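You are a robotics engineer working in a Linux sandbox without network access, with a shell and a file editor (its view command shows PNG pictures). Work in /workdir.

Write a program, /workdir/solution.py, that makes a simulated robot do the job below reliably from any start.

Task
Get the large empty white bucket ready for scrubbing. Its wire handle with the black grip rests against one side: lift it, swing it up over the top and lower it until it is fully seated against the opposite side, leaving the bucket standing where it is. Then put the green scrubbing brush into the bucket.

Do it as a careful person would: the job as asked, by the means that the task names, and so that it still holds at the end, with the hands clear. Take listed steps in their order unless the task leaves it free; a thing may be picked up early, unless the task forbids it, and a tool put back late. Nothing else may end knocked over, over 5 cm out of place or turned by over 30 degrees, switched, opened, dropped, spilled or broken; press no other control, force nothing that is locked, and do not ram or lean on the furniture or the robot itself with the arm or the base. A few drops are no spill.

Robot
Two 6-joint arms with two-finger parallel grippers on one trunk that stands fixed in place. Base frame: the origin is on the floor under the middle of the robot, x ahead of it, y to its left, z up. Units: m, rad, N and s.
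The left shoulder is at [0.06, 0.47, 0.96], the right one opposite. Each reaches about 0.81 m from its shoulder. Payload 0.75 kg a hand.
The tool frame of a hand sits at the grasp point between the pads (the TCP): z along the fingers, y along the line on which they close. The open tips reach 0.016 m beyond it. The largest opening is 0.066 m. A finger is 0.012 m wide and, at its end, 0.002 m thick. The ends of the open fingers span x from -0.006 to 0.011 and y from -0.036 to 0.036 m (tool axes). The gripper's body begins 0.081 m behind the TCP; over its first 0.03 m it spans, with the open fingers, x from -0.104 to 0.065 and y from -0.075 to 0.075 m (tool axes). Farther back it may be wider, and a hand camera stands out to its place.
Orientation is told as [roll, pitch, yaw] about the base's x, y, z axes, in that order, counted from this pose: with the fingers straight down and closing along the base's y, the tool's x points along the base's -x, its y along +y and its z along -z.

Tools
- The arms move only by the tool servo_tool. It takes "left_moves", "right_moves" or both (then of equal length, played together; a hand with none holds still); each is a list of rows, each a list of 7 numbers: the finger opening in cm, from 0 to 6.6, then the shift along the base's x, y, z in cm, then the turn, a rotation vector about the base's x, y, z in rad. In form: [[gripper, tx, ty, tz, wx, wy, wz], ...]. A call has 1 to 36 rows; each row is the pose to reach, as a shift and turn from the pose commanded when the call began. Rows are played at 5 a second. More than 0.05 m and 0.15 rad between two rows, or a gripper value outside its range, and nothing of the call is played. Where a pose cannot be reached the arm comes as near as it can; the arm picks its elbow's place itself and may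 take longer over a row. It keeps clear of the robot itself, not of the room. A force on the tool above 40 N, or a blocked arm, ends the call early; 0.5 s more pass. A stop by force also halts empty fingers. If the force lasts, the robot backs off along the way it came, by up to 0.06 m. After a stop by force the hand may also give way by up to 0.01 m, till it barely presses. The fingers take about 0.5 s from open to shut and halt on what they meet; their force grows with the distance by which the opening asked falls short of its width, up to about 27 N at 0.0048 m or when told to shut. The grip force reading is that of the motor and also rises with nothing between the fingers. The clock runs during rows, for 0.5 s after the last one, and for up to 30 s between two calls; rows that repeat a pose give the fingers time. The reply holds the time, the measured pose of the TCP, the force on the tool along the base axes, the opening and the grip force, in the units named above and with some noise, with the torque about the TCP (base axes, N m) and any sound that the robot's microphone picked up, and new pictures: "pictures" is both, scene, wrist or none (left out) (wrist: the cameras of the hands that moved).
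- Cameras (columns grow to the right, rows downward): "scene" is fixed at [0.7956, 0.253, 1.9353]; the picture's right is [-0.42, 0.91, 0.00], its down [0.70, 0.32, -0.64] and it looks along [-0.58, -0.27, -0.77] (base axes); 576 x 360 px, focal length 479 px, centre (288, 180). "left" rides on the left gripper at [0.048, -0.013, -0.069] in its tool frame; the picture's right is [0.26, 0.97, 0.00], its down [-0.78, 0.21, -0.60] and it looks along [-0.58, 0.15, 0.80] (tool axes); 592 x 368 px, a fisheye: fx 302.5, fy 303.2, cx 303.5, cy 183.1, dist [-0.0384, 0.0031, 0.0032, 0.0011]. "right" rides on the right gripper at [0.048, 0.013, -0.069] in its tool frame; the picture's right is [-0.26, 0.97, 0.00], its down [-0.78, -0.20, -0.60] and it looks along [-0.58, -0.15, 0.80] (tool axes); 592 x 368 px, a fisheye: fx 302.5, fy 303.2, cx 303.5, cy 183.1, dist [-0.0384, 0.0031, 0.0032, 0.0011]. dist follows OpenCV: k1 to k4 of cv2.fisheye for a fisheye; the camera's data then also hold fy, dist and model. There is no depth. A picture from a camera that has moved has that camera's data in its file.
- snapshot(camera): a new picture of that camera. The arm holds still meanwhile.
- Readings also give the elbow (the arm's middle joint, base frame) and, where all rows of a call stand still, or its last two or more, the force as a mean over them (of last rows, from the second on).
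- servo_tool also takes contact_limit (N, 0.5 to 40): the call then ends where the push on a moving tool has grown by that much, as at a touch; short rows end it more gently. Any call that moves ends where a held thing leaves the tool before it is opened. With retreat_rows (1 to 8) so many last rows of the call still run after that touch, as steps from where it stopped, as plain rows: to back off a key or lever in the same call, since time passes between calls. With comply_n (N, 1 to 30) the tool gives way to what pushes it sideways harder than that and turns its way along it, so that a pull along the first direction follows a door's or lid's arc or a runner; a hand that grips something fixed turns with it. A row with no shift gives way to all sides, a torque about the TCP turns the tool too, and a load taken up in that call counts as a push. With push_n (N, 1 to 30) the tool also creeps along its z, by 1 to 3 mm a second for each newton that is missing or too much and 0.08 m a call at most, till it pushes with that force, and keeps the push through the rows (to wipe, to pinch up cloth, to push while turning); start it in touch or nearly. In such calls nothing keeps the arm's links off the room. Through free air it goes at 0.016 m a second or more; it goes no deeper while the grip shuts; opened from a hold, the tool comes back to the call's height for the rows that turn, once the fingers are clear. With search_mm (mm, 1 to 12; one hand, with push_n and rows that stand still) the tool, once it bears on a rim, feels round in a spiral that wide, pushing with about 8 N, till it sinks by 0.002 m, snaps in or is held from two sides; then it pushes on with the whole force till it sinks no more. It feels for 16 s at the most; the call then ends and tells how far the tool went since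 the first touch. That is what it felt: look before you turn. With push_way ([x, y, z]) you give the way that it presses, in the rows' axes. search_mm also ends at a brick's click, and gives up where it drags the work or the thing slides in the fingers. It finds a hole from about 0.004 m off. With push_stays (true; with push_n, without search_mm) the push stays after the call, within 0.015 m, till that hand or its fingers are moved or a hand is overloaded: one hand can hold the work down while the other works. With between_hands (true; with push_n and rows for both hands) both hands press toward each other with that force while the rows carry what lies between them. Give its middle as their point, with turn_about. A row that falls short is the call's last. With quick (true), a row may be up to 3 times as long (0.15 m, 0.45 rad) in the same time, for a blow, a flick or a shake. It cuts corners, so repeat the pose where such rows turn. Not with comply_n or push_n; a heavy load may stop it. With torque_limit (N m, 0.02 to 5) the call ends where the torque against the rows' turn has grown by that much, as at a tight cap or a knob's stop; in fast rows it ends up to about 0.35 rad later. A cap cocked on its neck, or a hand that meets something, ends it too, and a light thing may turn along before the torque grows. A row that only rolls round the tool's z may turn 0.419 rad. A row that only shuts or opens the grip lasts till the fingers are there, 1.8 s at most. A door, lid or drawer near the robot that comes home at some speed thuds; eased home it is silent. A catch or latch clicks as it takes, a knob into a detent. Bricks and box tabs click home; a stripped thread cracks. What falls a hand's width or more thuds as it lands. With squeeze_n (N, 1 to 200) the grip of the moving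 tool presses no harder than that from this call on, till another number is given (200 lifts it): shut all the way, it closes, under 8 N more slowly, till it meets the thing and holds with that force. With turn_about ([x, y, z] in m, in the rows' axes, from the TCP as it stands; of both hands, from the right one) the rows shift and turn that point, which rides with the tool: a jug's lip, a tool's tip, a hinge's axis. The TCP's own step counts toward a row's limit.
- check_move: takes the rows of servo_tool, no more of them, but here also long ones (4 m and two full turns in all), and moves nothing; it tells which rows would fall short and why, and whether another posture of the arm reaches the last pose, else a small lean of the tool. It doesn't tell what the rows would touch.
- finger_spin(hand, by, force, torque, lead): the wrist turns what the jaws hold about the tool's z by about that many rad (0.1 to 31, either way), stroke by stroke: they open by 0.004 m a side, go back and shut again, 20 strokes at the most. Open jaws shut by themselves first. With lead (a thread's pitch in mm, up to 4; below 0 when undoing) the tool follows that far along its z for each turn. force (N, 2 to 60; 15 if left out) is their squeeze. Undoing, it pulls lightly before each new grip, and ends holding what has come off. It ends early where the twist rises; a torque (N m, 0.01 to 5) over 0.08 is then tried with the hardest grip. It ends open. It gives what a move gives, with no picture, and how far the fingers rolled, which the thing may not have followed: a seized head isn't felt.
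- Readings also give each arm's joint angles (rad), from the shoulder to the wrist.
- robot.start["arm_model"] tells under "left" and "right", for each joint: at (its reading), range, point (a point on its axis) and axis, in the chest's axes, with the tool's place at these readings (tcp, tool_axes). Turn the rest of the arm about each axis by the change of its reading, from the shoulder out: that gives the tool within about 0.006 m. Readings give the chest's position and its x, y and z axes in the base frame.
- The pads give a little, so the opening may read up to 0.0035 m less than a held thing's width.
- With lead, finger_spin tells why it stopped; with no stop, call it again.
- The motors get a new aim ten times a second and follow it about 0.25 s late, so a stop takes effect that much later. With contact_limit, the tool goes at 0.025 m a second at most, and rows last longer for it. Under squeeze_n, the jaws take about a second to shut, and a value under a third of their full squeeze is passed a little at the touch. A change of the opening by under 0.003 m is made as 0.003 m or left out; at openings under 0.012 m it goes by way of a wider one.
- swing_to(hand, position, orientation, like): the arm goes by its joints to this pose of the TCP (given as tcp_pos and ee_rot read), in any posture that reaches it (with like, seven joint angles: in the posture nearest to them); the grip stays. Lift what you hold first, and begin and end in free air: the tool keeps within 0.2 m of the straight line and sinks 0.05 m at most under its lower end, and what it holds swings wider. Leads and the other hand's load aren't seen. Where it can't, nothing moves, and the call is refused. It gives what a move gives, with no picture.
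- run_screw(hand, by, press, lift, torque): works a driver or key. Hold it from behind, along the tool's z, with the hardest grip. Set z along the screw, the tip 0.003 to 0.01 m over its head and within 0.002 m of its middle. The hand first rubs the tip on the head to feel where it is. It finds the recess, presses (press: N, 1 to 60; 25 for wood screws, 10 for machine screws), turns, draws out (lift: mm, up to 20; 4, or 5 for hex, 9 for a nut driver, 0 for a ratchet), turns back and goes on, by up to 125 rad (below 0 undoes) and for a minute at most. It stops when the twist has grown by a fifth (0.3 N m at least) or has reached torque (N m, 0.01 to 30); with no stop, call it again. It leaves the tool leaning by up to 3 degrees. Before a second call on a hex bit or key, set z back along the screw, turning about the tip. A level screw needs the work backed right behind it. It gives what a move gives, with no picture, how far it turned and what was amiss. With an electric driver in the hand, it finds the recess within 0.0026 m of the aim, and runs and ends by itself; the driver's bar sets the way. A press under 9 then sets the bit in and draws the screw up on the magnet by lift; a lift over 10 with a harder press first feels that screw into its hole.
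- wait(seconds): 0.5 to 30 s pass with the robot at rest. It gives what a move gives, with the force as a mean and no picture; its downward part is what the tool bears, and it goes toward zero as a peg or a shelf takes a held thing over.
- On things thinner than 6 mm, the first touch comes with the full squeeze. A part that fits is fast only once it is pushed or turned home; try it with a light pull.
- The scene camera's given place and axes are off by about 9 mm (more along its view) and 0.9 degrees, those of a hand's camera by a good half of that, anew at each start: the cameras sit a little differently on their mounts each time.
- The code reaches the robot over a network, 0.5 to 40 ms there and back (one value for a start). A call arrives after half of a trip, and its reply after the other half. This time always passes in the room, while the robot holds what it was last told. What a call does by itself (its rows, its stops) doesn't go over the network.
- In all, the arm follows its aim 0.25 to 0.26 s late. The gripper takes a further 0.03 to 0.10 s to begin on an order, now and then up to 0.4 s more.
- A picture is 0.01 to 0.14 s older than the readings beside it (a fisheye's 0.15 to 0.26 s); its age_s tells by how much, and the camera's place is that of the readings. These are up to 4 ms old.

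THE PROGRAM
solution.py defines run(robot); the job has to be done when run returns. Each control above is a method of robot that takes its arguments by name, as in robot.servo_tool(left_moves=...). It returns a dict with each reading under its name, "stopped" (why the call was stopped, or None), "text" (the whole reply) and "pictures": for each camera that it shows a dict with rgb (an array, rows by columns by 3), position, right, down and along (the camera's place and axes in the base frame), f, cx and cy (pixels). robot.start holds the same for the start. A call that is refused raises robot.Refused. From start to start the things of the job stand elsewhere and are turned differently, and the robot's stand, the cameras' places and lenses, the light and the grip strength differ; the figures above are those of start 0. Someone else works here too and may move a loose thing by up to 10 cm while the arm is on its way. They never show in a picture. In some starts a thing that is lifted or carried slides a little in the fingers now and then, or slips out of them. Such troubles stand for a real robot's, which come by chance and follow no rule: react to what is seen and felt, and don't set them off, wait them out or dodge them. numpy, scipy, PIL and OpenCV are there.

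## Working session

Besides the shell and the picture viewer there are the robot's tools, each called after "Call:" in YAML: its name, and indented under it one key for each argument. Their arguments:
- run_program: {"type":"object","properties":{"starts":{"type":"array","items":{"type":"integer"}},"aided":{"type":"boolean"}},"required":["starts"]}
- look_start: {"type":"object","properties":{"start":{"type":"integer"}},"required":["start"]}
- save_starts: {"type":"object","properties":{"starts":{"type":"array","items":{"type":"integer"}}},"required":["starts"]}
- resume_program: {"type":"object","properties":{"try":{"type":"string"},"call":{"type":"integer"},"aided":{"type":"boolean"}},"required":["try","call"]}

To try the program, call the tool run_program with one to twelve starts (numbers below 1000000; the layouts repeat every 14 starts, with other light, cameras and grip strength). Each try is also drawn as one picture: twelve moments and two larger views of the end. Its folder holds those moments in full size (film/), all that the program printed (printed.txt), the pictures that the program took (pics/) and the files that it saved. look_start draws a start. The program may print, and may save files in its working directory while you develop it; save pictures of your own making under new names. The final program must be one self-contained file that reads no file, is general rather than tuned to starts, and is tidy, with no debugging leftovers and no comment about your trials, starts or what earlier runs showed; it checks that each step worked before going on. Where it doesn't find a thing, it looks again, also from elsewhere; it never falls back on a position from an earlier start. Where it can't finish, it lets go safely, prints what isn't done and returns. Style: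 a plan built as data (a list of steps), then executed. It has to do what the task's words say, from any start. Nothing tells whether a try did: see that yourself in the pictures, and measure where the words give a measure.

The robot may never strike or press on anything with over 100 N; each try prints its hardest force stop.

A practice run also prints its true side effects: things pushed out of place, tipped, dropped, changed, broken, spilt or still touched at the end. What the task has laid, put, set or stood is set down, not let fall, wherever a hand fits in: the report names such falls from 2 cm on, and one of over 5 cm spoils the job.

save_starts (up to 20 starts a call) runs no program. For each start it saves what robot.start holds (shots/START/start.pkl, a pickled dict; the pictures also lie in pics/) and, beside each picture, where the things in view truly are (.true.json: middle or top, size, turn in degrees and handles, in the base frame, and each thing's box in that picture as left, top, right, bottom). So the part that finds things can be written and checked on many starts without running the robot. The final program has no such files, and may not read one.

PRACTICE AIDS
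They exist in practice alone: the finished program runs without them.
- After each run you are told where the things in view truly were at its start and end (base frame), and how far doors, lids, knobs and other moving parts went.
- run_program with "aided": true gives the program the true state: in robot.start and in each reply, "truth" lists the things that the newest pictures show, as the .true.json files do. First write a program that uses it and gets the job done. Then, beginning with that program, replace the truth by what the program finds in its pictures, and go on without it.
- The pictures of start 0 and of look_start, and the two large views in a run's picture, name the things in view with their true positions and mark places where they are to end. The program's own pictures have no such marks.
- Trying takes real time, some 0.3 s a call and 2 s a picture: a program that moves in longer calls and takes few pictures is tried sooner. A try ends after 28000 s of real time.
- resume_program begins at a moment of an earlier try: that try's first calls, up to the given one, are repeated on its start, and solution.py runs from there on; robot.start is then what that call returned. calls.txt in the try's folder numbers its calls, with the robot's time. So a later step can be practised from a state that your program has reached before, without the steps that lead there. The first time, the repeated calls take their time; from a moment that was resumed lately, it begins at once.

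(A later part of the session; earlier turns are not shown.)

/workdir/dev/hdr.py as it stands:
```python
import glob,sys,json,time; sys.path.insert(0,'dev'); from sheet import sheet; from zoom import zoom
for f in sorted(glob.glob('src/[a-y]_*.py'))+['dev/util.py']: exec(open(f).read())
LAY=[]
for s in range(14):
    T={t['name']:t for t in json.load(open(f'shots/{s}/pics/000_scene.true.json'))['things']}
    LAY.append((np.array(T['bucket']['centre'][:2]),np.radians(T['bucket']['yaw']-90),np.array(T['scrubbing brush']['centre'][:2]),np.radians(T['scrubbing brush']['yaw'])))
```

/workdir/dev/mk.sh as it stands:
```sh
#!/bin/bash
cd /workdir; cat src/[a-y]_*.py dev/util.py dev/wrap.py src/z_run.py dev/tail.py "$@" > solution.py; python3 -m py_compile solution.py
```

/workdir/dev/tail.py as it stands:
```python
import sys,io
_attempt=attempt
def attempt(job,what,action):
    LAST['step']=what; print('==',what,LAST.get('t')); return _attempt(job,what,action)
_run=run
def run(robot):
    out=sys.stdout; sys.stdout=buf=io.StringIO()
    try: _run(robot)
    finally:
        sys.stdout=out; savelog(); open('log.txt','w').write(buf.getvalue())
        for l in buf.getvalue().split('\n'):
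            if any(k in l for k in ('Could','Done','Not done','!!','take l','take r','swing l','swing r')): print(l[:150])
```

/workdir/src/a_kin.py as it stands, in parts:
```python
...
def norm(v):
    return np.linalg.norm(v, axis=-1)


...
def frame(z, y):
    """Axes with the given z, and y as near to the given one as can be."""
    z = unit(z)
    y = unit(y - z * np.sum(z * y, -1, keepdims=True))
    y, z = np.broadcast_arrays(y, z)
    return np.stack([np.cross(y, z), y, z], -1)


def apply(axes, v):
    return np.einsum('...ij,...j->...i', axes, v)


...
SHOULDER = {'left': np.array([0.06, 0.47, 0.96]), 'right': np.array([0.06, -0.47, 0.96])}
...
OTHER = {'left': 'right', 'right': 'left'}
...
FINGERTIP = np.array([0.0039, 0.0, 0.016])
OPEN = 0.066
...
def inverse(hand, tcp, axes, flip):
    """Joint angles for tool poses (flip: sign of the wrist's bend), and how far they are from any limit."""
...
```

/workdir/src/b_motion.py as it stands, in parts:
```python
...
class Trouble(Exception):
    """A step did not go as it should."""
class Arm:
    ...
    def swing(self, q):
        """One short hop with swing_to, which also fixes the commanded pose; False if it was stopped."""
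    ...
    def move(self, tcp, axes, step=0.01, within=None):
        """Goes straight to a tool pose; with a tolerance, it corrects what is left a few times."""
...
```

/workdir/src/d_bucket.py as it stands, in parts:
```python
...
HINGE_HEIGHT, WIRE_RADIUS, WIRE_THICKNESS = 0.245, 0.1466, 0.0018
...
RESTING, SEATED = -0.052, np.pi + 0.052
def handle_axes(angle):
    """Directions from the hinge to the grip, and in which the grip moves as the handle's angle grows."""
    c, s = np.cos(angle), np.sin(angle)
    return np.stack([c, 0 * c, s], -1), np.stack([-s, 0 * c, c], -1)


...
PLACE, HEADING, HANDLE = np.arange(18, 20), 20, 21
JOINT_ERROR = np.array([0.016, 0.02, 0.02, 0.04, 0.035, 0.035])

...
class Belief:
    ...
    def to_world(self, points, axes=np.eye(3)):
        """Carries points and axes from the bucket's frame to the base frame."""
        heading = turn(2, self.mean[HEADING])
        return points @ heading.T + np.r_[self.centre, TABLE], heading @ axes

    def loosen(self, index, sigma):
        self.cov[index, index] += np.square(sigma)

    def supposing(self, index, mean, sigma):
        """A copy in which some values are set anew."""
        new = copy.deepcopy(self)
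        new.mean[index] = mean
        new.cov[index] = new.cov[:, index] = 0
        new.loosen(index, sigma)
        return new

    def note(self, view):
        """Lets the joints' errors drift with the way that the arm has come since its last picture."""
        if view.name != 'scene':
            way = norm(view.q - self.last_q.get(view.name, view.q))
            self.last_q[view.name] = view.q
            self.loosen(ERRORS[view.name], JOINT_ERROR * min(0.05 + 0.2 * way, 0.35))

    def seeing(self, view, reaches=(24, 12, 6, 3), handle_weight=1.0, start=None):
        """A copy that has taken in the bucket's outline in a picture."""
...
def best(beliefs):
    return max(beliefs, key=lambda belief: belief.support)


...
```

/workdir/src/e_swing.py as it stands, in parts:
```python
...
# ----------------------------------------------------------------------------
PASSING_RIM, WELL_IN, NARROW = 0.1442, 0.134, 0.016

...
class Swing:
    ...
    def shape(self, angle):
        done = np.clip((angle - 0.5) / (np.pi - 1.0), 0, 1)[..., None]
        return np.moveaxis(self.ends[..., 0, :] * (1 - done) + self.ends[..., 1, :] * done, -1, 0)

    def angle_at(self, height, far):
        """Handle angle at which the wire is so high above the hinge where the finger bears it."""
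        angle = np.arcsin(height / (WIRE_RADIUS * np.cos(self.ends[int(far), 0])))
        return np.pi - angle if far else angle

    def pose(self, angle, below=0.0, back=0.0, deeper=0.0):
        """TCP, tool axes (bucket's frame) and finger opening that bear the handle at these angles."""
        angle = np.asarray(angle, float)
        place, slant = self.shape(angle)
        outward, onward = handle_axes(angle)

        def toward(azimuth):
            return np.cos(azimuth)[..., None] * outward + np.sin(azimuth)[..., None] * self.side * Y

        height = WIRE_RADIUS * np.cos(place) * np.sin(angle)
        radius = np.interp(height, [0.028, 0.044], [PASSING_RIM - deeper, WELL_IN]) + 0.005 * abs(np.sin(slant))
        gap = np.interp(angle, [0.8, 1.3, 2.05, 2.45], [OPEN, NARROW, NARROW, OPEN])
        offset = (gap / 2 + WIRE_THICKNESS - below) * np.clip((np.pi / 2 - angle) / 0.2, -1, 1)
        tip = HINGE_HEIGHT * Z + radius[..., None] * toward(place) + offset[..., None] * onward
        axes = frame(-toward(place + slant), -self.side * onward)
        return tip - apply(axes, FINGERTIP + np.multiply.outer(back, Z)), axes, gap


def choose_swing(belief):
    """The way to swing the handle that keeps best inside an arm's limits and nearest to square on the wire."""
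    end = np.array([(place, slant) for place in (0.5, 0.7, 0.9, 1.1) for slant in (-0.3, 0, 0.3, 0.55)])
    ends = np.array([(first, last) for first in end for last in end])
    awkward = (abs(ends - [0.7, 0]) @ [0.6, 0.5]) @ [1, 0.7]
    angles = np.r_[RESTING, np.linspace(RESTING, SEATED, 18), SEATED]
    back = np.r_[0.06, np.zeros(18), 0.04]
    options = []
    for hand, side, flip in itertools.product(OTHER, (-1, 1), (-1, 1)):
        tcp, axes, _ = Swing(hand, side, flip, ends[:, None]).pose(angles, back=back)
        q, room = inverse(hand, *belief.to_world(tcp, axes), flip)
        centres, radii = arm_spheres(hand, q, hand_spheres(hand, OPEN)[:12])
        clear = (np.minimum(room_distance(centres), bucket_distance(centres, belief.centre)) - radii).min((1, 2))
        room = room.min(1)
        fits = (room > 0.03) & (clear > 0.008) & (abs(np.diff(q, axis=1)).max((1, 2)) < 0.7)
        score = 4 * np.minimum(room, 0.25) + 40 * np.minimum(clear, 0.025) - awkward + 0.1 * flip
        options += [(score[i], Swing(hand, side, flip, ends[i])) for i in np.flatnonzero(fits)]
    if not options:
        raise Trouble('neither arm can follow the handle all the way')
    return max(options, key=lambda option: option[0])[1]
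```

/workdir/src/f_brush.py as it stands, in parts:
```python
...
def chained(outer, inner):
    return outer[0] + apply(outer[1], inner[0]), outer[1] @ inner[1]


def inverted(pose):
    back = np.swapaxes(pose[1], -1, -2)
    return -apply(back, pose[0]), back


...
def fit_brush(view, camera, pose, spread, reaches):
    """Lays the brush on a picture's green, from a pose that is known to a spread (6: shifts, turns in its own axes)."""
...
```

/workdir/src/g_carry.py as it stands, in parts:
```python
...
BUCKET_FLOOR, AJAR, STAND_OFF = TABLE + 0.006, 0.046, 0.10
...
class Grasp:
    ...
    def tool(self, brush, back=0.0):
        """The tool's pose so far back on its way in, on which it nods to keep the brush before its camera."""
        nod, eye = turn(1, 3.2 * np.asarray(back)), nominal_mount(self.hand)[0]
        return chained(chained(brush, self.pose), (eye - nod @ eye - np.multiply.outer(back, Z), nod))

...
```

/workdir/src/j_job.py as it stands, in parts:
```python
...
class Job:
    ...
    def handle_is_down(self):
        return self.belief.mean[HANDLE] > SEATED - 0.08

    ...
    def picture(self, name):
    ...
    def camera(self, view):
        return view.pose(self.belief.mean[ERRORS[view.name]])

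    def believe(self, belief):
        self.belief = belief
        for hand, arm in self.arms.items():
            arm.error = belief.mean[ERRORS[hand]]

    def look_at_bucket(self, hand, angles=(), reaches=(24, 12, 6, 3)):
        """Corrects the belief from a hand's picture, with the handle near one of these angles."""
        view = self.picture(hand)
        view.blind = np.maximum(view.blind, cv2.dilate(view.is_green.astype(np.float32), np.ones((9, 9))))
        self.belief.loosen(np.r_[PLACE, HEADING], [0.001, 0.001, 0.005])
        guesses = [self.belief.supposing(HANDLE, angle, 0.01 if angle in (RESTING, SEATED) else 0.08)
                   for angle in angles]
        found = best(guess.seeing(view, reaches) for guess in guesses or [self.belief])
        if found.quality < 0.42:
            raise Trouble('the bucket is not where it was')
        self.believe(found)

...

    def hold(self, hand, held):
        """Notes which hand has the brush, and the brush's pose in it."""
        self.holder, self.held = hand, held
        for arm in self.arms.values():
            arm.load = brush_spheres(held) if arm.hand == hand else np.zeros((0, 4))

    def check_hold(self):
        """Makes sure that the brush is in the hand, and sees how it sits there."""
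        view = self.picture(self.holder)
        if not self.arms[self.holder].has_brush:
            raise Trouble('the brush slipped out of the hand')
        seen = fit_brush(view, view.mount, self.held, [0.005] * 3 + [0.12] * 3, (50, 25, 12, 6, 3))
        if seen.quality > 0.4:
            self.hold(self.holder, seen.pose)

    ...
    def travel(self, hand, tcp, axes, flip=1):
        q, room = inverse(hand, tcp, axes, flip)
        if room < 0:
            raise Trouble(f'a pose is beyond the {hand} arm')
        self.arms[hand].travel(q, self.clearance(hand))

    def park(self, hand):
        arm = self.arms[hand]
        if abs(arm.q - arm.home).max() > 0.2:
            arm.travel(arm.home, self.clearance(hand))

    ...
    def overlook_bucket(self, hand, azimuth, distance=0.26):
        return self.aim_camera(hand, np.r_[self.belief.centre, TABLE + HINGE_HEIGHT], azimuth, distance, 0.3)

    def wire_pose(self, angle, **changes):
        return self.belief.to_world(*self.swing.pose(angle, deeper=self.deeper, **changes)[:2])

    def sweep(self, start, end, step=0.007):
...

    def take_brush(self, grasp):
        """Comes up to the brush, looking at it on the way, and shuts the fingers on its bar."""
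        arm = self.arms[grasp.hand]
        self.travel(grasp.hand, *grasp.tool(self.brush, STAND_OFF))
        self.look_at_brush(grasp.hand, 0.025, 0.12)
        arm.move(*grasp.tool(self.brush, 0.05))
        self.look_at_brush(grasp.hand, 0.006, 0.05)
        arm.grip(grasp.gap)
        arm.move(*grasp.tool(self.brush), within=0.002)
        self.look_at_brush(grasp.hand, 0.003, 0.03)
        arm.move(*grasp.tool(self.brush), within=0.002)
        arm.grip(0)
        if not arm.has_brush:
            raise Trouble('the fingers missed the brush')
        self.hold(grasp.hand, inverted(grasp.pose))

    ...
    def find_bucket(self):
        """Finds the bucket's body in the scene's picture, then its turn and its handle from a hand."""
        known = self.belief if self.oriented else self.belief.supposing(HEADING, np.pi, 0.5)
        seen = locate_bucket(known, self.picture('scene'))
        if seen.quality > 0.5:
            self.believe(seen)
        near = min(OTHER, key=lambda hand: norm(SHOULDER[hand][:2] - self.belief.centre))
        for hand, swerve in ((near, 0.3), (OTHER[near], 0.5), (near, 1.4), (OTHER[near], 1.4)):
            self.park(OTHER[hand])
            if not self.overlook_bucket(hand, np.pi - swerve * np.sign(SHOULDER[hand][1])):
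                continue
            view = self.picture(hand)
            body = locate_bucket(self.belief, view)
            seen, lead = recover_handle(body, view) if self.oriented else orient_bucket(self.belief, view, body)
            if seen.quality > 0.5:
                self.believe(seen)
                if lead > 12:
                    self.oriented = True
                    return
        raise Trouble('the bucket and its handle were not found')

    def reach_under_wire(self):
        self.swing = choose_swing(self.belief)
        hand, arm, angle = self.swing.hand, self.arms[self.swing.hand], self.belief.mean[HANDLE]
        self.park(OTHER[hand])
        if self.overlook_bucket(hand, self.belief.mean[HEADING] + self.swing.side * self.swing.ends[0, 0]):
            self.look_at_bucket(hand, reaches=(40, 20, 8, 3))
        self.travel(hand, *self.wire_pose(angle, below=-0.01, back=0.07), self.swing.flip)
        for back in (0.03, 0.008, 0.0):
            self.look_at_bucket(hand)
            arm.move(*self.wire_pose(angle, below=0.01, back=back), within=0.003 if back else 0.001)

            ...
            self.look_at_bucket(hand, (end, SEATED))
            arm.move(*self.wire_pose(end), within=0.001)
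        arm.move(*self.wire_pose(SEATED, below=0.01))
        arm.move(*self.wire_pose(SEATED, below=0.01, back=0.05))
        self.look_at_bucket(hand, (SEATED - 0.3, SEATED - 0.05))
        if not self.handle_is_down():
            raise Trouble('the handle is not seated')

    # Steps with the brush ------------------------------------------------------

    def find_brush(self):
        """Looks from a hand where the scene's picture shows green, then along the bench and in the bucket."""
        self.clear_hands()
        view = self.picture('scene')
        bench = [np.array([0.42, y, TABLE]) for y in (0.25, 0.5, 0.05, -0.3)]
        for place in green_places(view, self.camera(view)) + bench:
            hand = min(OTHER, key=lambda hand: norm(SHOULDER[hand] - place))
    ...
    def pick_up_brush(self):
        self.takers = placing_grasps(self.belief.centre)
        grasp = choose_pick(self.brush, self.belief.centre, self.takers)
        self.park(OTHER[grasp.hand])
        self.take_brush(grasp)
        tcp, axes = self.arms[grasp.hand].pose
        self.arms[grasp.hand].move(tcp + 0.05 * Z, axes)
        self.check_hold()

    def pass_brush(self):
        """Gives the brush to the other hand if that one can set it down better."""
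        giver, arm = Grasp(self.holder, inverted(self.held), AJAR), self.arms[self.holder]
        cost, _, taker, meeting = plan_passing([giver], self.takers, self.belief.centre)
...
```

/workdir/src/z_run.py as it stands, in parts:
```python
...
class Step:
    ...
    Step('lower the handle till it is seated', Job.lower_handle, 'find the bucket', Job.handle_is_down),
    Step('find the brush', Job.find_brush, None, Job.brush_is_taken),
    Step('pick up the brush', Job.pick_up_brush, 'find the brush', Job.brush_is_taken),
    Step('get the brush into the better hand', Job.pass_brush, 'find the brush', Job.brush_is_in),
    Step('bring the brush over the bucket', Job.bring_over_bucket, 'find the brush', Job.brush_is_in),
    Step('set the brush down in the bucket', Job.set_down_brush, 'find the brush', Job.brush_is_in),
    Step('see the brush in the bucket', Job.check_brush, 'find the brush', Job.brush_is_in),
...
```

View /workdir/dev/c.png

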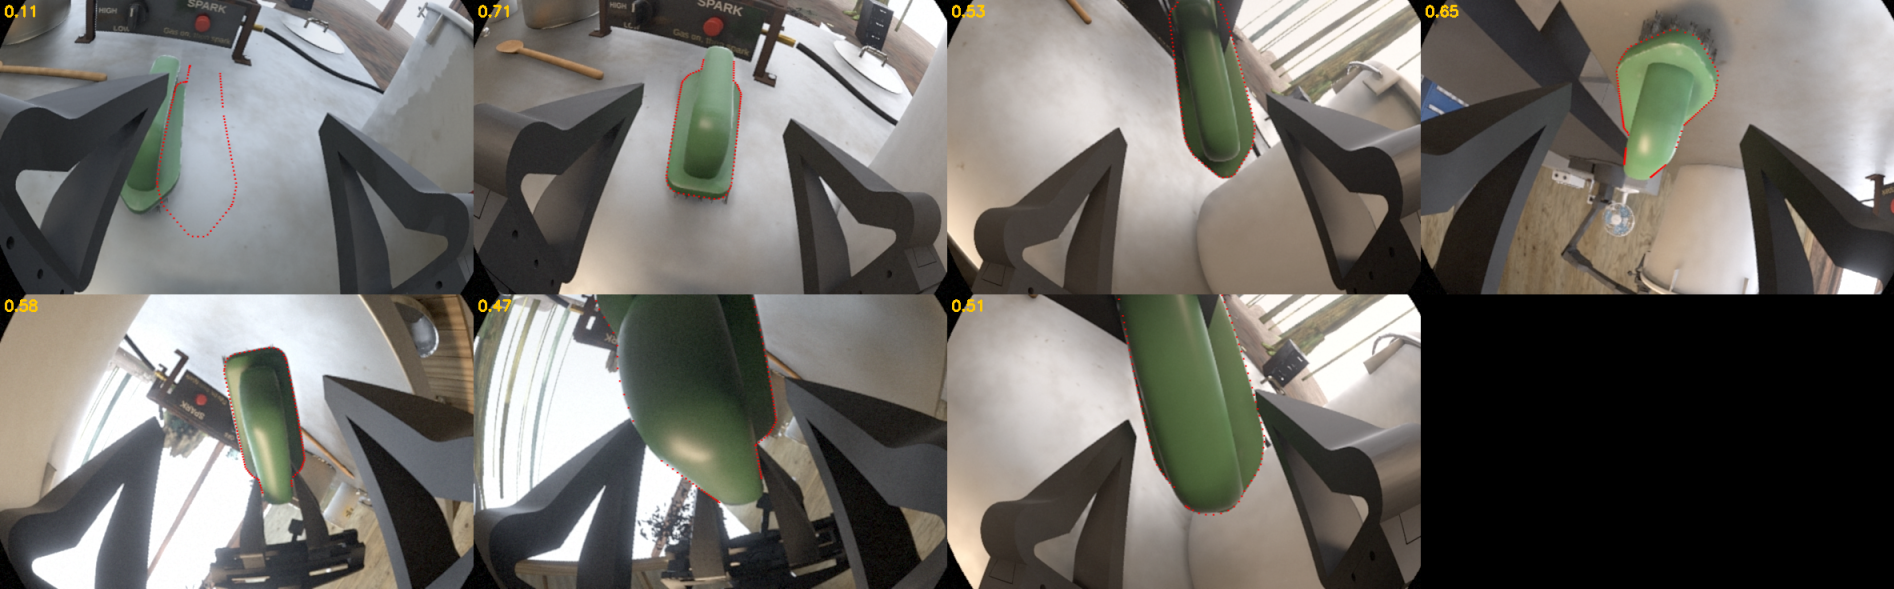

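```bash
cd /workdir; python3 - <<'E'
def rep(f,old,new):
    s=open(f).read(); assert s.count(old)==1,(f,old,s.count(old)); open(f,'w').write(s.replace(old,new))
def between(f,a,b,new):
    s=open(f).read(); i=s.index(a); j=s.index(b,i); open(f,'w').write(s[:i]+new+s[j:])
f='src/e_swing.py'
rep(f,"PASSING_RIM, WELL_IN, NARROW = 0.1442, 0.134, 0.016","PASSING_RIM, WELL_IN, NARROW = 0.1442, 0.135, 0.016\nOVER_RIM, CLEAR_OF_RIM = 0.031, 0.048")
between(f,"    def pose(self","def choose_swing",'''    def pose(self, angle, below=0.0, back=0.0, deeper=0.0):
        """TCP, tool axes (bucket's frame) and finger opening that bear the handle at these angles.

        Only the very fingertip fits between rim and wire. Over the top the fingers close round the wire, and on the
        way down they dip, so that the wire slides to their tip without dragging the bucket along.
        """
        angle = np.asarray(angle, float)
        place, slant = self.shape(angle)
        outward, onward = handle_axes(angle)

        def toward(azimuth):
            return np.cos(azimuth)[..., None] * outward + np.sin(azimuth)[..., None] * self.side * Y

        height = WIRE_RADIUS * np.cos(place) * np.sin(angle)
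        radius = np.interp(height, [OVER_RIM, CLEAR_OF_RIM], [PASSING_RIM - deeper, WELL_IN]) + 0.005 * abs(np.sin(slant))
        gap = np.interp(angle, [0.8, 1.3, 2.05, 2.45], [OPEN, NARROW, NARROW, OPEN])
        behind = np.clip((np.pi / 2 - angle) / 0.2, -1, 1)[..., None]
        dip = np.interp(angle, [2.0, 2.6], [0, 0.36])[..., None]
        tip = HINGE_HEIGHT * Z + radius[..., None] * toward(place) - behind * (WIRE_THICKNESS + np.c_[below].reshape(np.shape(below) + (1,))) * onward
        axes = frame(np.sin(dip) * onward - np.cos(dip) * toward(place + slant), -self.side * onward)
        finger = FINGERTIP + behind * self.side * gap[..., None] / 2 * Y + np.multiply.outer(back, Z)
        return tip - apply(axes, finger), axes, gap


''')
rep(f,"(WIRE_THICKNESS + np.c_[below].reshape(np.shape(below) + (1,)))","(WIRE_THICKNESS + below)")
rep('src/d_bucket.py',"min(0.05 + 0.2 * way, 0.35)","min(0.05 + 0.25 * way, 0.55)")
rep('src/d_bucket.py',"0.04, 0.035, 0.035])","0.04, 0.045, 0.04])")
f='src/j_job.py'
between(f,"    def look_at_bucket","    def hold(",'''    def look_at_bucket(self, hand, angles=(), reaches=(30, 14, 6, 3)):
        """Corrects the belief from a hand's picture, with the handle near one of these angles."""
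        view = self.picture(hand)
        view.blind = np.maximum(view.blind, cv2.dilate(view.is_green.astype(np.float32), np.ones((9, 9))))
        self.belief.loosen(np.r_[PLACE, HEADING], [0.001, 0.001, 0.005])
        guesses = [self.belief.supposing(HANDLE, angle, 0.01 if angle in (RESTING, SEATED) else 0.08)
                   for angle in angles] or [copy.deepcopy(self.belief)]
        steady = best(guess.seeing(view, reaches) for guess in guesses)
        for guess in guesses:
            guess.loosen(np.r_[PLACE, HEADING], [0.006, 0.006, 0.04])
        shoved = best(guess.seeing(view, (50, 24, 10, 5, 3)) for guess in guesses)
        found = shoved if shoved.quality > steady.quality + 0.08 else steady
        if found.quality < 0.47:
            raise Trouble('the bucket is not where it was')
        self.believe(found)

    def look_at_brush(self, hand, shift, turning):
        """Corrects the brush's pose, known to about this shift and turn, from a hand's picture; gives the change."""
        view, reach = self.picture(hand), int(np.clip(3000 * shift, 14, 70))
        camera, (position, axes) = self.camera(view), self.brush
        asides = [0 * X] + ([X, -X, Y, -Y] if shift > 0.01 else [])
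        seen = best(fit_brush(view, camera, (position + shift * camera[1] @ aside, axes), [shift] * 3 + [turning] * 3,
                              (reach, reach // 2, 12, 6, 3)) for aside in asides)
        if seen.quality < 0.33:
            raise Trouble('the brush is not where it was')
        self.brush = seen.pose
        return norm(seen.pose[0] - position)

''')
rep(f,"if seen.quality > 0.4:\n            self.hold","if seen.quality > 0.33:\n            self.hold")
rep(f,'''        self.look_at_brush(grasp.hand, 0.025, 0.12)
        arm.move(*grasp.tool(self.brush, 0.05))
''','''        if self.look_at_brush(grasp.hand, 0.025, 0.12) > 0.015:
            self.travel(grasp.hand, *grasp.tool(self.brush, STAND_OFF))
            self.look_at_brush(grasp.hand, 0.01, 0.1)
        arm.move(*grasp.tool(self.brush, 0.05))
''')
between(f,"        self.travel(hand, *self.wire_pose(angle, below=-0.01","    # Steps with the brush",'''        self.travel(hand, *self.wire_pose(angle, below=-0.014, back=0.07), self.swing.flip)
        for back in (0.03, 0.008, 0.0):
            self.look_at_bucket(hand)
            arm.move(*self.wire_pose(angle, below=0.007, back=back), within=0.003 if back else 0.001)

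    def lift_handle(self):
        hand, start = self.swing.hand, self.belief.mean[HANDLE]
        raised = max(start, self.swing.angle_at(CLEAR_OF_RIM, far=False))
        self.look_at_bucket(hand, reaches=(8, 3))
        self.arms[hand].move(*self.wire_pose(start), within=0.001)
        self.sweep(start, raised, step=0.004)
        self.look_at_bucket(hand, (RESTING, raised))
        if self.belief.mean[HANDLE] < raised / 2:
            self.deeper = min(self.deeper + 0.0015, 0.003)
            raise Trouble('the handle did not come up')

    def swing_over(self):
        start = max(self.belief.mean[HANDLE], self.swing.angle_at(CLEAR_OF_RIM, far=False))
        stops = [start] + [angle for angle in (1.0, 2.35, self.swing.angle_at(CLEAR_OF_RIM, far=True)) if angle > start]
        for start, end in zip(stops, stops[1:]):
            self.sweep(start, end)
            self.look_at_bucket(self.swing.hand, (RESTING, end - 0.2, end, end + 0.2, SEATED))
            if self.belief.mean[HANDLE] < 0.2:
                raise Trouble('the handle slipped back')

    def lower_handle(self):
        """Lowers the fingertip past the rim, a little farther out each time that it lands on it, and on down."""
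        hand, arm = self.swing.hand, self.arms[self.swing.hand]
        clear, over, past = (self.swing.angle_at(height, far=True) for height in (CLEAR_OF_RIM, OVER_RIM, 0.015))
        self.deeper = 0.001
        self.sweep(clear, over, step=0.004)
        for self.deeper in (-0.0003, -0.002, -0.0035, -0.005):
            self.look_at_bucket(hand, (over, SEATED))
            arm.move(*self.wire_pose(over), within=0.001)
            self.sweep(over, past, step=0.003)
            self.look_at_bucket(hand, (past, SEATED))
            if arm.pose[0][2] < self.wire_pose(past)[0][2] + 0.005:
                break
            self.sweep(past, over, step=0.004)
        self.sweep(past, SEATED, step=0.004)
        arm.move(*self.wire_pose(SEATED, below=0.008))
        arm.move(*self.wire_pose(SEATED, below=0.008, back=0.05))

    def check_handle(self):
        """Sees from each hand in turn that the handle is seated, which also tells how each arm's readings err."""
        for hand in sorted(OTHER, key=lambda hand: norm(self.arms[hand].pose[0][:2] - self.belief.centre)):
            toward = SHOULDER[hand][:2] - self.belief.centre
            self.park(OTHER[hand])
            if self.overlook_bucket(hand, np.arctan2(toward[1], toward[0])):
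                self.look_at_bucket(hand, (SEATED - 0.25, SEATED - 0.05), reaches=(60, 30, 12, 6, 3))
                if not self.handle_is_down():
                    raise Trouble('the handle is not seated')

''')
rep(f,'''            self.check_hold()
            self.brush = chained(arm.pose, self.held)
''','''            self.check_hold()
            giver = Grasp(self.holder, inverted(self.held), AJAR)
            arm.move(*giver.tool(meeting), within=0.004)
            self.brush = chained(arm.pose, self.held)
''')
f='src/z_run.py'
rep(f,"    Step('find the brush'","    Step('see the handle seated', Job.check_handle, 'find the bucket', Job.brush_is_taken),\n    Step('find the brush'")
rep(f,"Job.bring_over_bucket, 'find the brush'","Job.bring_over_bucket, 'find the bucket'")
rep(f,"Job.set_down_brush, 'find the brush'","Job.set_down_brush, 'find the bucket'")
rep('src/j_job.py',"near = min(OTHER, key=lambda hand: norm(SHOULDER[hand][:2] - self.belief.centre))","near = min(OTHER, key=lambda hand: norm(SHOULDER[hand][:2] - self.belief.centre) + (hand == self.holder))")
E
cat > dev/t.py <<'E'
exec(open('dev/hdr.py').read())
for s,(c,h,_,_) in enumerate(LAY):
    out=[]
    for dc,dh in ((0,0),((.01,.01),.05),((-.01,-.01),-.05),((.015,-.015),0)):
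        B=Belief(); B.mean[PLACE]=c+dc; B.mean[HEADING]=h+dh
        try: w=choose_swing(B); 
        except Trouble: out.append('none'); continue
        a=np.linspace(RESTING,SEATED,60); q,room=inverse(w.hand,*B.to_world(*w.pose(a)[:2]),w.flip)
        out.append('%s%+d%+d %s %.2f'%(w.hand[0],w.side,w.flip,w.ends.ravel(),room.min()))
    print(s,c,'%.0f'%(np.degrees(h)%360),' | '.join(out))
E
python3 dev/t.py
```

```text
0 [ 0.458 -0.17 ] 178 r+1+1 [ 0.5 -0.3  1.1  0.3] 0.35 | r+1+1 [ 0.5 -0.3  1.1  0.3] 0.29 | r+1+1 [ 0.5 -0.3  1.1  0.3] 0.39 | r+1+1 [ 0.5 -0.3  1.1  0.3] 0.30
1 [ 0.437 -0.142] 182 l-1+1 [0.7  0.   1.1  0.55] 0.45 | l-1+1 [0.7  0.   1.1  0.55] 0.48 | l-1+1 [0.7  0.   1.1  0.55] 0.36 | l-1+1 [0.7  0.   1.1  0.55] 0.24
2 [0.372 0.032] 164 r+1+1 [0.7 0.  0.9 0. ] 0.63 | r+1+1 [0.7 0.  0.9 0. ] 0.46 | r+1+1 [0.7 0.  0.7 0. ] 0.31 | r+1+1 [0.7 0.  0.9 0. ] 0.59
3 [ 0.444 -0.087] 127 r+1+1 [0.7 0.  0.7 0. ] 0.47 | r+1+1 [0.7 0.  0.7 0. ] 0.53 | r+1+1 [0.7 0.  0.7 0. ] 0.41 | r+1+1 [0.7 0.  0.7 0. ] 0.50
4 [ 0.482 -0.099] 115 r+1+1 [0.7 0.  0.7 0. ] 0.37 | r+1+1 [0.7 0.  0.7 0. ] 0.40 | r+1+1 [0.9 0.  0.7 0. ] 0.48 | r+1+1 [0.7 0.  0.7 0. ] 0.41
5 [ 0.437 -0.084] 151 r+1+1 [0.7 0.  0.7 0. ] 0.39 | r+1+1 [0.7 0.  0.9 0. ] 0.56 | r+1+1 [0.7 0.  0.7 0. ] 0.44 | r+1+1 [0.7 0.  0.7 0. ] 0.35
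6 [ 0.438 -0.015] 193 l-1+1 [0.7 0.  1.1 0. ] 0.60 | l-1+1 [0.7 0.  1.1 0. ] 0.64 | l-1+1 [0.7 0.  1.1 0. ] 0.57 | l-1+1 [0.7 0.  1.1 0. ] 0.51
7 [ 0.445 -0.079] 120 r+1+1 [0.7 0.  0.7 0. ] 0.37 | r+1+1 [0.7 0.  0.7 0. ] 0.43 | r+1+1 [0.9 0.  0.7 0. ] 0.48 | r+1+1 [0.7 0.  0.7 0. ] 0.40
8 [ 0.442 -0.084] 126 r+1+1 [0.7 0.  0.7 0. ] 0.45 | r+1+1 [0.7 0.  0.7 0. ] 0.51 | r+1+1 [0.7 0.  0.7 0. ] 0.39 | r+1+1 [0.7 0.  0.7 0. ] 0.48
9 [ 0.49  -0.046] 111 r+1+1 [0.9 0.  0.7 0. ] 0.39 | r+1+1 [0.9 0.  0.7 0. ] 0.42 | r+1+1 [0.9 0.  0.7 0. ] 0.33 | r+1+1 [0.9 0.  0.7 0. ] 0.48
10 [ 0.405 -0.015] 207 l-1+1 [0.7 0.  0.7 0. ] 0.35 | l-1+1 [0.7 0.  0.7 0. ] 0.42 | l-1+1 [0.7 0.  0.7 0. ] 0.25 | l-1+1 [0.7 0.  0.9 0. ] 0.74
11 [ 0.381 -0.079] 192 l-1+1 [0.7 0.  1.1 0. ] 0.74 | l-1+1 [0.7 0.  0.9 0. ] 0.36 | l-1+1 [0.7 0.  1.1 0. ] 0.71 | l-1+1 [0.7 0.  1.1 0. ] 0.66
12 [ 0.479 -0.095] 143 r+1+1 [0.7 0.  0.7 0. ] 0.48 | r+1+1 [0.7 0.  0.9 0. ] 0.66 | r+1+1 [0.7 0.  0.7 0. ] 0.53 | r+1+1 [0.7 0.  0.7 0. ] 0.39
13 [0.46 0.01] 243 l-1+1 [0.9 0.  0.7 0. ] 0.42 | l-1+1 [0.9 0.  0.7 0. ] 0.35 | l-1+1 [0.9 0.  0.7 0. ] 0.48 | l-1+1 [0.9 0.  0.7 0. ] 0.24
```

```bash
cd /workdir; dev/mk.sh
```

```text
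(no output)
```

Call:
run_program:
  starts: [0,1,4,5]
  aided: true

```text
start 0: the program ran to its end; ended at 271 s after 163 calls; force stops 0; side effects: none; picture: runs/024_start0/film.png
truly, at the start (base frame, m): bucket handle middle [0.325, -0.165, 1.098], turned to 93.0 degrees (shut 93.0, open -93.0); scrubbing brush middle [0.365, 0.089, 0.902], turned -65.0 degrees; bucket middle [0.458, -0.17, 0.992], turned -92.0 degrees; wooden spoon middle [0.481, 0.48, 0.868], turned 88.0 degrees
truly, at the end (base frame, m): bucket handle middle [0.568, -0.208, 1.098], turned to -93.0 degrees (shut 93.0, open -93.0); scrubbing brush middle [0.442, -0.173, 0.906], turned -141.0 degrees; bucket middle [0.439, -0.176, 0.992], turned -104.0 degrees
truly, parts that move: bucket handle turns from 93 (shut) to -93 (open) degrees: 93 at the start, -93 to 93 on the way, -93 at the end; bench burner knob turns from 0 (shut) to 160 (open) degrees: 0 at the start, 0 to 0 on the way, 0 at the end; bench burner spark button slides from 0 (shut) to 6 (open) mm: -0 at the start, -0 to -0 on the way, -0 at the end
   swing right 1 1 [ 0.5 -0.3  1.1  0.3] [0.9, 0.89]
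Could not see the handle seated: the handle is not seated.
   swing right 1 1 [0.5 0.  1.1 0. ] [0.9, 0.89]
Could not reach under the handle: the bucket is not where it was.
   take l end-1 t58 cam-in
   take r end+1 t15 cam-out
Done: the handle is seated on the other side and the brush is in the bucket.

start 1: the program ran to its end; ended at 346 s after 202 calls; force stops 0; side effects: none; picture: runs/024_start1/film.png
truly, at the start (base frame, m): bucket handle middle [0.304, -0.146, 1.098], turned to 93.0 degrees (shut 93.0, open -93.0); scrubbing brush middle [0.505, 0.128, 0.902], turned 13.0 degrees; bucket middle [0.437, -0.142, 0.992], turned -88.0 degrees; wooden spoon middle [0.545, 0.426, 0.868], turned 88.0 degrees
truly, at the end (base frame, m): bucket handle middle [0.563, -0.115, 1.098], turned to -93.0 degrees (shut 93.0, open -93.0); scrubbing brush middle [0.437, -0.129, 0.906], turned -132.0 degrees; bucket middle [0.431, -0.132, 0.992], turned -83.0 degrees; wooden spoon middle [0.545, 0.426, 0.868], turned 88.0 degrees
truly, parts that move: bucket handle turns from 93 (shut) to -93 (open) degrees: 93 at the start, -93 to 93 on the way, -93 at the end; bench burner knob turns from 0 (shut) to 160 (open) degrees: 0 at the start, 0 to 0 on the way, 0 at the end; bench burner spark button slides from 0 (shut) to 6 (open) mm: -0 at the start, -0 to -0 on the way, -0 at the end
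   swing left -1 1 [0.7  0.   1.1  0.55] [0.88, 0.89]
Could not lift the handle: the handle did not come up.
   swing left -1 1 [0.7  0.   1.1  0.55] [0.88, 0.89]
   take l end-1 t58 cam-in
   !! servo_tool stopped in row 5 (left hand): the held thing left the tool; the commanded pose is now the measured one []
Could not pick up the brush: the left arm was stopped.
   take l end-1 t58 cam-in
   take r end+1 t15 cam-out
Could not get the brush into the better hand: a pose is beyond the right arm.
   take r end+1 t15 cam-out
Done: the handle is seated on the other side and the brush is in the bucket.

start 4: the program ran to its end; ended at 285 s after 173 calls; force stops 0; side effects: none; picture: runs/024_start4/film.png
truly, at the start (base frame, m): bucket handle middle [0.425, 0.021, 1.098], turned to 93.0 degrees (shut 93.0, open -93.0); scrubbing brush middle [0.391, 0.277, 0.902], turned 71.0 degrees; bucket middle [0.482, -0.099, 0.992], turned -155.0 degrees
truly, at the end (base frame, m): bucket handle middle [0.538, -0.219, 1.098], turned to -93.0 degrees (shut 93.0, open -93.0); scrubbing brush middle [0.482, -0.11, 0.906], turned 44.0 degrees; bucket middle [0.481, -0.099, 0.992], turned -155.0 degrees
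truly, parts that move: bucket handle turns from 93 (shut) to -93 (open) degrees: 93 at the start, -93 to 93 on the way, -93 at the end; bench burner knob turns from 0 (shut) to 160 (open) degrees: 0 at the start, 0 to 0 on the way, 0 at the end; bench burner spark button slides from 0 (shut) to 6 (open) mm: -0 at the start, -0 to -0 on the way, -0 at the end
   swing right 1 1 [0.9 0.  0.7 0. ] [0.91, 0.75]
   take l end+1 t58 cam-out
Could not pick up the brush: the brush is not where it was.
   take l end-1 t58 cam-out
   !! servo_tool stopped in row 7 (left hand): the held thing left the tool; the commanded pose is now the measured one []
Could not get the brush into the better hand: the left arm was stopped on its way.
   take l end+1 t58 cam-out
   take r end-1 t30 cam-out
Done: the handle is seated on the other side and the brush is in the bucket.

start 5: the program ran to its end; ended at 273 s after 178 calls; force stops 0; side effects: none; picture: runs/024_start5/film.png
truly, at the start (base frame, m): bucket handle middle [0.32, -0.02, 1.098], turned to 93.0 degrees (shut 93.0, open -93.0); scrubbing brush middle [0.431, 0.307, 0.902], turned 177.0 degrees; bucket middle [0.437, -0.084, 0.992], turned -119.0 degrees; wooden spoon middle [0.545, 0.539, 0.868], turned 88.0 degrees; bench burner knob middle [0.632, 0.378, 0.923], turned to 0.0 degrees (shut 0.0, open 160.0)
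truly, at the end (base frame, m): bucket handle middle [0.56, -0.144, 1.098], turned to -93.0 degrees (shut 93.0, open -93.0); scrubbing brush middle [0.439, -0.086, 0.906], turned 48.0 degrees; bucket middle [0.44, -0.088, 0.992], turned -115.0 degrees; wooden spoon middle [0.545, 0.539, 0.868], turned 88.0 degrees; bench burner spark button middle [0.634, 0.27, 0.923], slid to -0.0 (shut 0.0, open 0.006)
truly, parts that move: bucket handle turns from 93 (shut) to -93 (open) degrees: 93 at the start, -93 to 93 on the way, -93 at the end; bench burner knob turns from 0 (shut) to 160 (open) degrees: 0 at the start, 0 to 0 on the way, 0 at the end; bench burner spark button slides from 0 (shut) to 6 (open) mm: -0 at the start, -0 to -0 on the way, -0 at the end
   swing right 1 1 [0.7 0.  0.7 0. ] [0.91, 0.71]
Could not lift the handle: the bucket is not where it was.
   swing right 1 1 [0.7 0.  0.7 0. ] [0.91, 0.71]
Could not see the handle seated: the handle is not seated.
   take l end+1 t58 cam-in
   take r end-1 t15 cam-out
Done: the handle is seated on the other side and the brush is in the bucket.
```

```bash
cd /workdir; cp solution.py dev/sol_024.py; cat runs/024_start0/log.txt | cut -c1-190
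```

```text
== get the arms ready None
== find the bucket 1.6
   orient q 0.65 lead 34
 1 found   q 0.65 r [ -1. -13. -12.  -6.  -1.   2.] tip r 222.1 z 470.9 psi -0.05 [ 0.457 -0.175] 179  | psi -0.05 [0.458, -0.17] 178 t0
== reach under the handle 7.1
   swing right 1 1 [ 0.5 -0.3  1.1  0.3] [0.9, 0.89]
 2 look    q 0.64 r [ -0.  -7. -20. -13.   2.  13.] tip r 225.3 z 461.7 psi -0.05 [ 0.458 -0.176] 178  | psi -0.05 [0.458, -0.17] 178 t0
 3 look    q 0.60 r [ 7.  3. -4. -5. -5.  9.] tip r 223.1 z 236.8 psi -0.05 [ 0.467 -0.174] 177  | psi -0.05 [0.458, -0.17] 178 t0
 4 look    q 0.60 r [  2.   3.  -2.  -7. -11.   8.] tip r 171.4 z 226.2 psi -0.05 [ 0.466 -0.173] 177  | psi -0.05 [0.458, -0.17] 178 t0
 5 look    q 0.58 r [ 2.  5. -2. -7. -8.  8.] tip r 151.0 z 228.7 psi -0.05 [ 0.466 -0.174] 177  | psi -0.05 [0.458, -0.17] 178 t0
== lift the handle 26.7
 6 look    q 0.59 r [  3.   6.  -1. -11.  -4.  12.] tip r 142.4 z 230.7 psi -0.05 [ 0.466 -0.174] 177  | psi -0.05 [0.458, -0.17] 178 t0
 7 look    q 0.62 r [  2.   7.  -9. -10.  -8.  10.] tip r 127.2 z 288.1 psi 0.39 [ 0.465 -0.174] 177  | psi 0.39 [0.458, -0.17] 178 t0
== swing the handle over the top 35.4
 8 look    q 0.63 r [  4.   7. -21. -29.   0.  36.] tip r 98.9 z 337.4 psi 1.01 [ 0.465 -0.176] 177  | psi 0.99 [0.458, -0.171] 178 t0
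 9 look    q 0.63 r [ -4.  19. -30.  -6.  -4.   0.] tip r 133.9 z 294.5 psi 2.41 [ 0.465 -0.175] 177  | psi 2.43 [0.455, -0.173] 176 t0
10 look    q 0.55 r [ -4.  21. -31.  -6.  -5.   3.] tip r 128.8 z 293.3 psi 2.42 [ 0.463 -0.173] 176  | psi 2.43 [0.451, -0.173] 174 t0
== lower the handle till it is seated 54.3
11 look    q 0.57 r [ -4.  19. -34.  -7.  -2.   7.] tip r 141.7 z 273.0 psi 2.77 [ 0.458 -0.176] 172  | psi 2.78 [0.447, -0.175] 171 t0
12 look    q 0.53 r [ -4.  22. -32.  -7. -18.  11.] tip r 144.6 z 256.2 psi 2.98 [ 0.456 -0.177] 172  | psi 2.99 [0.441, -0.176] 167 t0
== see the handle seated 73.1
13 look    q 0.63 r [ -6.  28. -38.  -6. -23.  22.] tip r 225.7 z 463.9 psi 3.14 [ 0.455 -0.177] 172  | psi 3.19 [0.439, -0.176] 166 t0
14 look    q 0.61 l [ -8. -13. -14.  15. -23.   3.] tip r 211.4 z 462.5 psi 3.11 [ 0.453 -0.172] 172  | psi 3.19 [0.439, -0.176] 166 t0
Could not see the handle seated: the handle is not seated.
== back off 85.6
== find the bucket 87.6
   recover q 0.59 lead 13 psi 1.78
16 found   q 0.59 r [  5.  25. -49.  -2.  -5.   7.] tip r 236.1 z 464.4 psi 1.78 [ 0.445 -0.168] 167  | psi 3.19 [0.439, -0.176] 166 t0
== reach under the handle 97.3
   swing right 1 1 [0.5 0.  1.1 0. ] [0.9, 0.89]
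17 look    q 0.54 r [  4.  24. -50.  -1.  -3.   8.] tip r 220.3 z 464.9 psi 1.78 [ 0.443 -0.169] 167  | psi 3.19 [0.439, -0.176] 166 t0
18 UNSEEN  q 0.54 r [  4.  24. -50.  -1.  -3.   8.] tip r 156.9 z 371.1 psi 1.78 [ 0.443 -0.169] 167  | psi 3.19 [0.439, -0.176] 166 t0
Could not reach under the handle: the bucket is not where it was.
== back off 106.5
== find the bucket 108.3
   recover q 0.58 lead 11 psi 1.85
   recover q 0.64 lead 3 psi 3.19
   recover q 0.71 lead 24 psi 3.20
22 found   q 0.71 r [  1.  32. -46.  -8. -20.  16.] tip r 205.1 z 474.9 psi 3.20 [ 0.452 -0.178] 167  | psi 3.19 [0.439, -0.176] 166 t0
== see the handle seated 137.8
23 look    q 0.67 r [  1.  29. -39. -17. -23.  22.] tip r 234.8 z 455.9 psi 3.18 [ 0.454 -0.177] 166  | psi 3.19 [0.439, -0.176] 166 t0
24 look    q 0.63 l [  8.  -2. -28. -15.  -8.  19.] tip r 207.1 z 450.7 psi 3.11 [ 0.45  -0.173] 167  | psi 3.19 [0.439, -0.176] 166 t0
== find the brush 151.9
26 locate  ('q 0.76', array([0.374, 0.096, 0.903]), array([  1.,   0., -65.]))  | brush [0.365, 0.089, 0.902] yaw -65 tilt 0 low 0.860
== pick up the brush 162.0
   take l end-1 t58 cam-in
27 brush   q 0.75 l d [ 17. -10.  15.] [ 1. -2. -2.] at [0.372 0.075 0.918] [  1.  -2. -67.] gap 0.0660  | brush [0.365, 0.089, 0.902] yaw -65 tilt 0 low 0.860
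27 brush   q 0.75 l d [15. 14.  9.] [ 1. -2. -2.] at [0.372 0.076 0.918] [  1.  -2. -67.] gap 0.0660  | brush [0.365, 0.089, 0.902] yaw -65 tilt 0 low 0.860
27 brush   q 0.75 l d [ 18. -34.  22.] [ 1. -2. -2.] at [0.372 0.075 0.918] [  1.  -2. -67.] gap 0.0660  | brush [0.365, 0.089, 0.902] yaw -65 tilt 0 low 0.860
27 brush   q 0.29 l d [-2. -8. 22.] [  2. -12.  -1.] at [0.357 0.104 0.912] [  3. -12. -66.] gap 0.0660  | brush [0.365, 0.089, 0.902] yaw -65 tilt 0 low 0.860
27 brush   q 0.75 l d [ -2. -15.   0.] [ 1. -2. -2.] at [0.372 0.075 0.918] [  1.  -2. -67.] gap 0.0660  | brush [0.365, 0.089, 0.902] yaw -65 tilt 0 low 0.860
28 brush   q 0.75 l d [1. 1. 0.] [-0.  0.  0.] at [0.373 0.075 0.919] [  1.  -2. -67.] gap 0.0660  | brush [0.365, 0.089, 0.902] yaw -65 tilt 0 low 0.860
29 brush   q 0.75 l d [-1.  0. -1.] [ 0. -0. -0.] at [0.373 0.076 0.917] [  1.  -2. -67.] gap 0.0660  | brush [0.365, 0.089, 0.902] yaw -65 tilt 0 low 0.860
30 brush   q 0.70 l d [-1. -0. -2.] [0. 0. 0.] at [0.373 0.076 0.915] [  2.  -2. -67.] gap 0.0559  | brush [0.365, 0.089, 0.902] yaw -65 tilt 0 low 0.860
31 held    q 0.70 l d [ 0. -1.  0.] [ 1. -1.  0.] at [0.375 0.076 0.96 ] [  3.  -2. -66.] gap 0.0253  | brush [0.368, 0.087, 0.951] yaw -64 tilt 1 low 0.908
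== get the brush into the better hand 191.9
32 held    q 0.70 l d [-1.  0.  0.] [-1. -0. -0.] at [0.411 0.091 0.971] [  45.   23. -113.] gap 0.0253  | brush [0.404, 0.095, 0.966] yaw -111 tilt 48 low 0.886
   take r end+1 t15 cam-out
33 brush   q 0.58 r d [ -7. -12.  -2.] [-2.  2.  1.] at [0.409 0.105 0.965] [  44.   24. -111.] gap 0.0653  | brush [0.405, 0.096, 0.967] yaw -111 tilt 49 low 0.887
33 brush   q 0.58 r d [-0. 12. -2.] [-2.  2.  1.] at [0.409 0.105 0.965] [  44.   24. -111.] gap 0.0653  | brush [0.405, 0.096, 0.967] yaw -111 tilt 49 low 0.887
33 brush   q 0.58 r d [-14. -36.  -2.] [-2.  2.  1.] at [0.409 0.105 0.965] [  44.   24. -111.] gap 0.0653  | brush [0.405, 0.096, 0.967] yaw -111 tilt 49 low 0.887
33 brush   q 0.58 r d [ 13. -17. -16.] [-2.  2.  1.] at [0.409 0.105 0.965] [  44.   24. -111.] gap 0.0653  | brush [0.405, 0.096, 0.967] yaw -111 tilt 49 low 0.887
33 brush   q 0.58 r d [-27.  -6.  12.] [-2.  2.  1.] at [0.409 0.105 0.965] [  44.   24. -110.] gap 0.0653  | brush [0.405, 0.096, 0.967] yaw -111 tilt 49 low 0.887
34 brush   q 0.59 r d [1. 0. 0.] [-0.  1. -0.] at [0.409 0.105 0.965] [  44.   25. -110.] gap 0.0653  | brush [0.405, 0.096, 0.968] yaw -111 tilt 49 low 0.888
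35 brush   q 0.55 r d [-2. -1.  2.] [-0. -0. -0.] at [0.408 0.106 0.966] [  44.   25. -111.] gap 0.0564  | brush [0.405, 0.096, 0.968] yaw -111 tilt 49 low 0.888
36 held    q 0.57 r d [ 0.  1. -1.] [-0. -1. -0.] at [0.405 0.107 0.967] [  43.   25. -111.] gap 0.0230  | brush [0.403, 0.097, 0.97] yaw -111 tilt 49 low 0.890
== bring the brush over the bucket 225.9
37 held    q 0.58 r d [-0. -0.  1.] [0. 0. 0.] at [ 0.417 -0.199  1.213] [  -0.    4. -143.] gap 0.0230  | brush [0.407, -0.206, 1.214] yaw -142 tilt 4 low 1.167
38 look    q 0.78 r [ -1.  16. -38.  -9.  -5.  33.] tip r 64.8 z 368.6 psi 3.12 [ 0.448 -0.174] 166  | psi 3.19 [0.439, -0.176] 166 t0
== set the brush down in the bucket 235.3
39 look    q 0.86 r [ -1.  21. -42.  -6.   1.  31.] tip r 35.0 z 281.1 psi 3.12 [ 0.448 -0.175] 167  | psi 3.19 [0.439, -0.176] 166 t0
40 held    q 0.67 r d [-0.  0. -0.] [-0. -0. -0.] at [ 0.43  -0.187  1.124] [  -1.  -11. -142.] gap 0.0230  | brush [0.423, -0.188, 1.124] yaw -141 tilt 10 low 1.069
41 held    q 0.65 r d [ 0. -0. -0.] [ 0.  1. -0.] at [ 0.453 -0.171  0.916] [   0.   -7. -143.] gap 0.0230  | brush [0.442, -0.173, 0.914] yaw -141 tilt 7 low 0.863
== see the brush in the bucket 262.8
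== take the hands clear 268.2
Done: the handle is seated on the other side and the brush is in the bucket.
```

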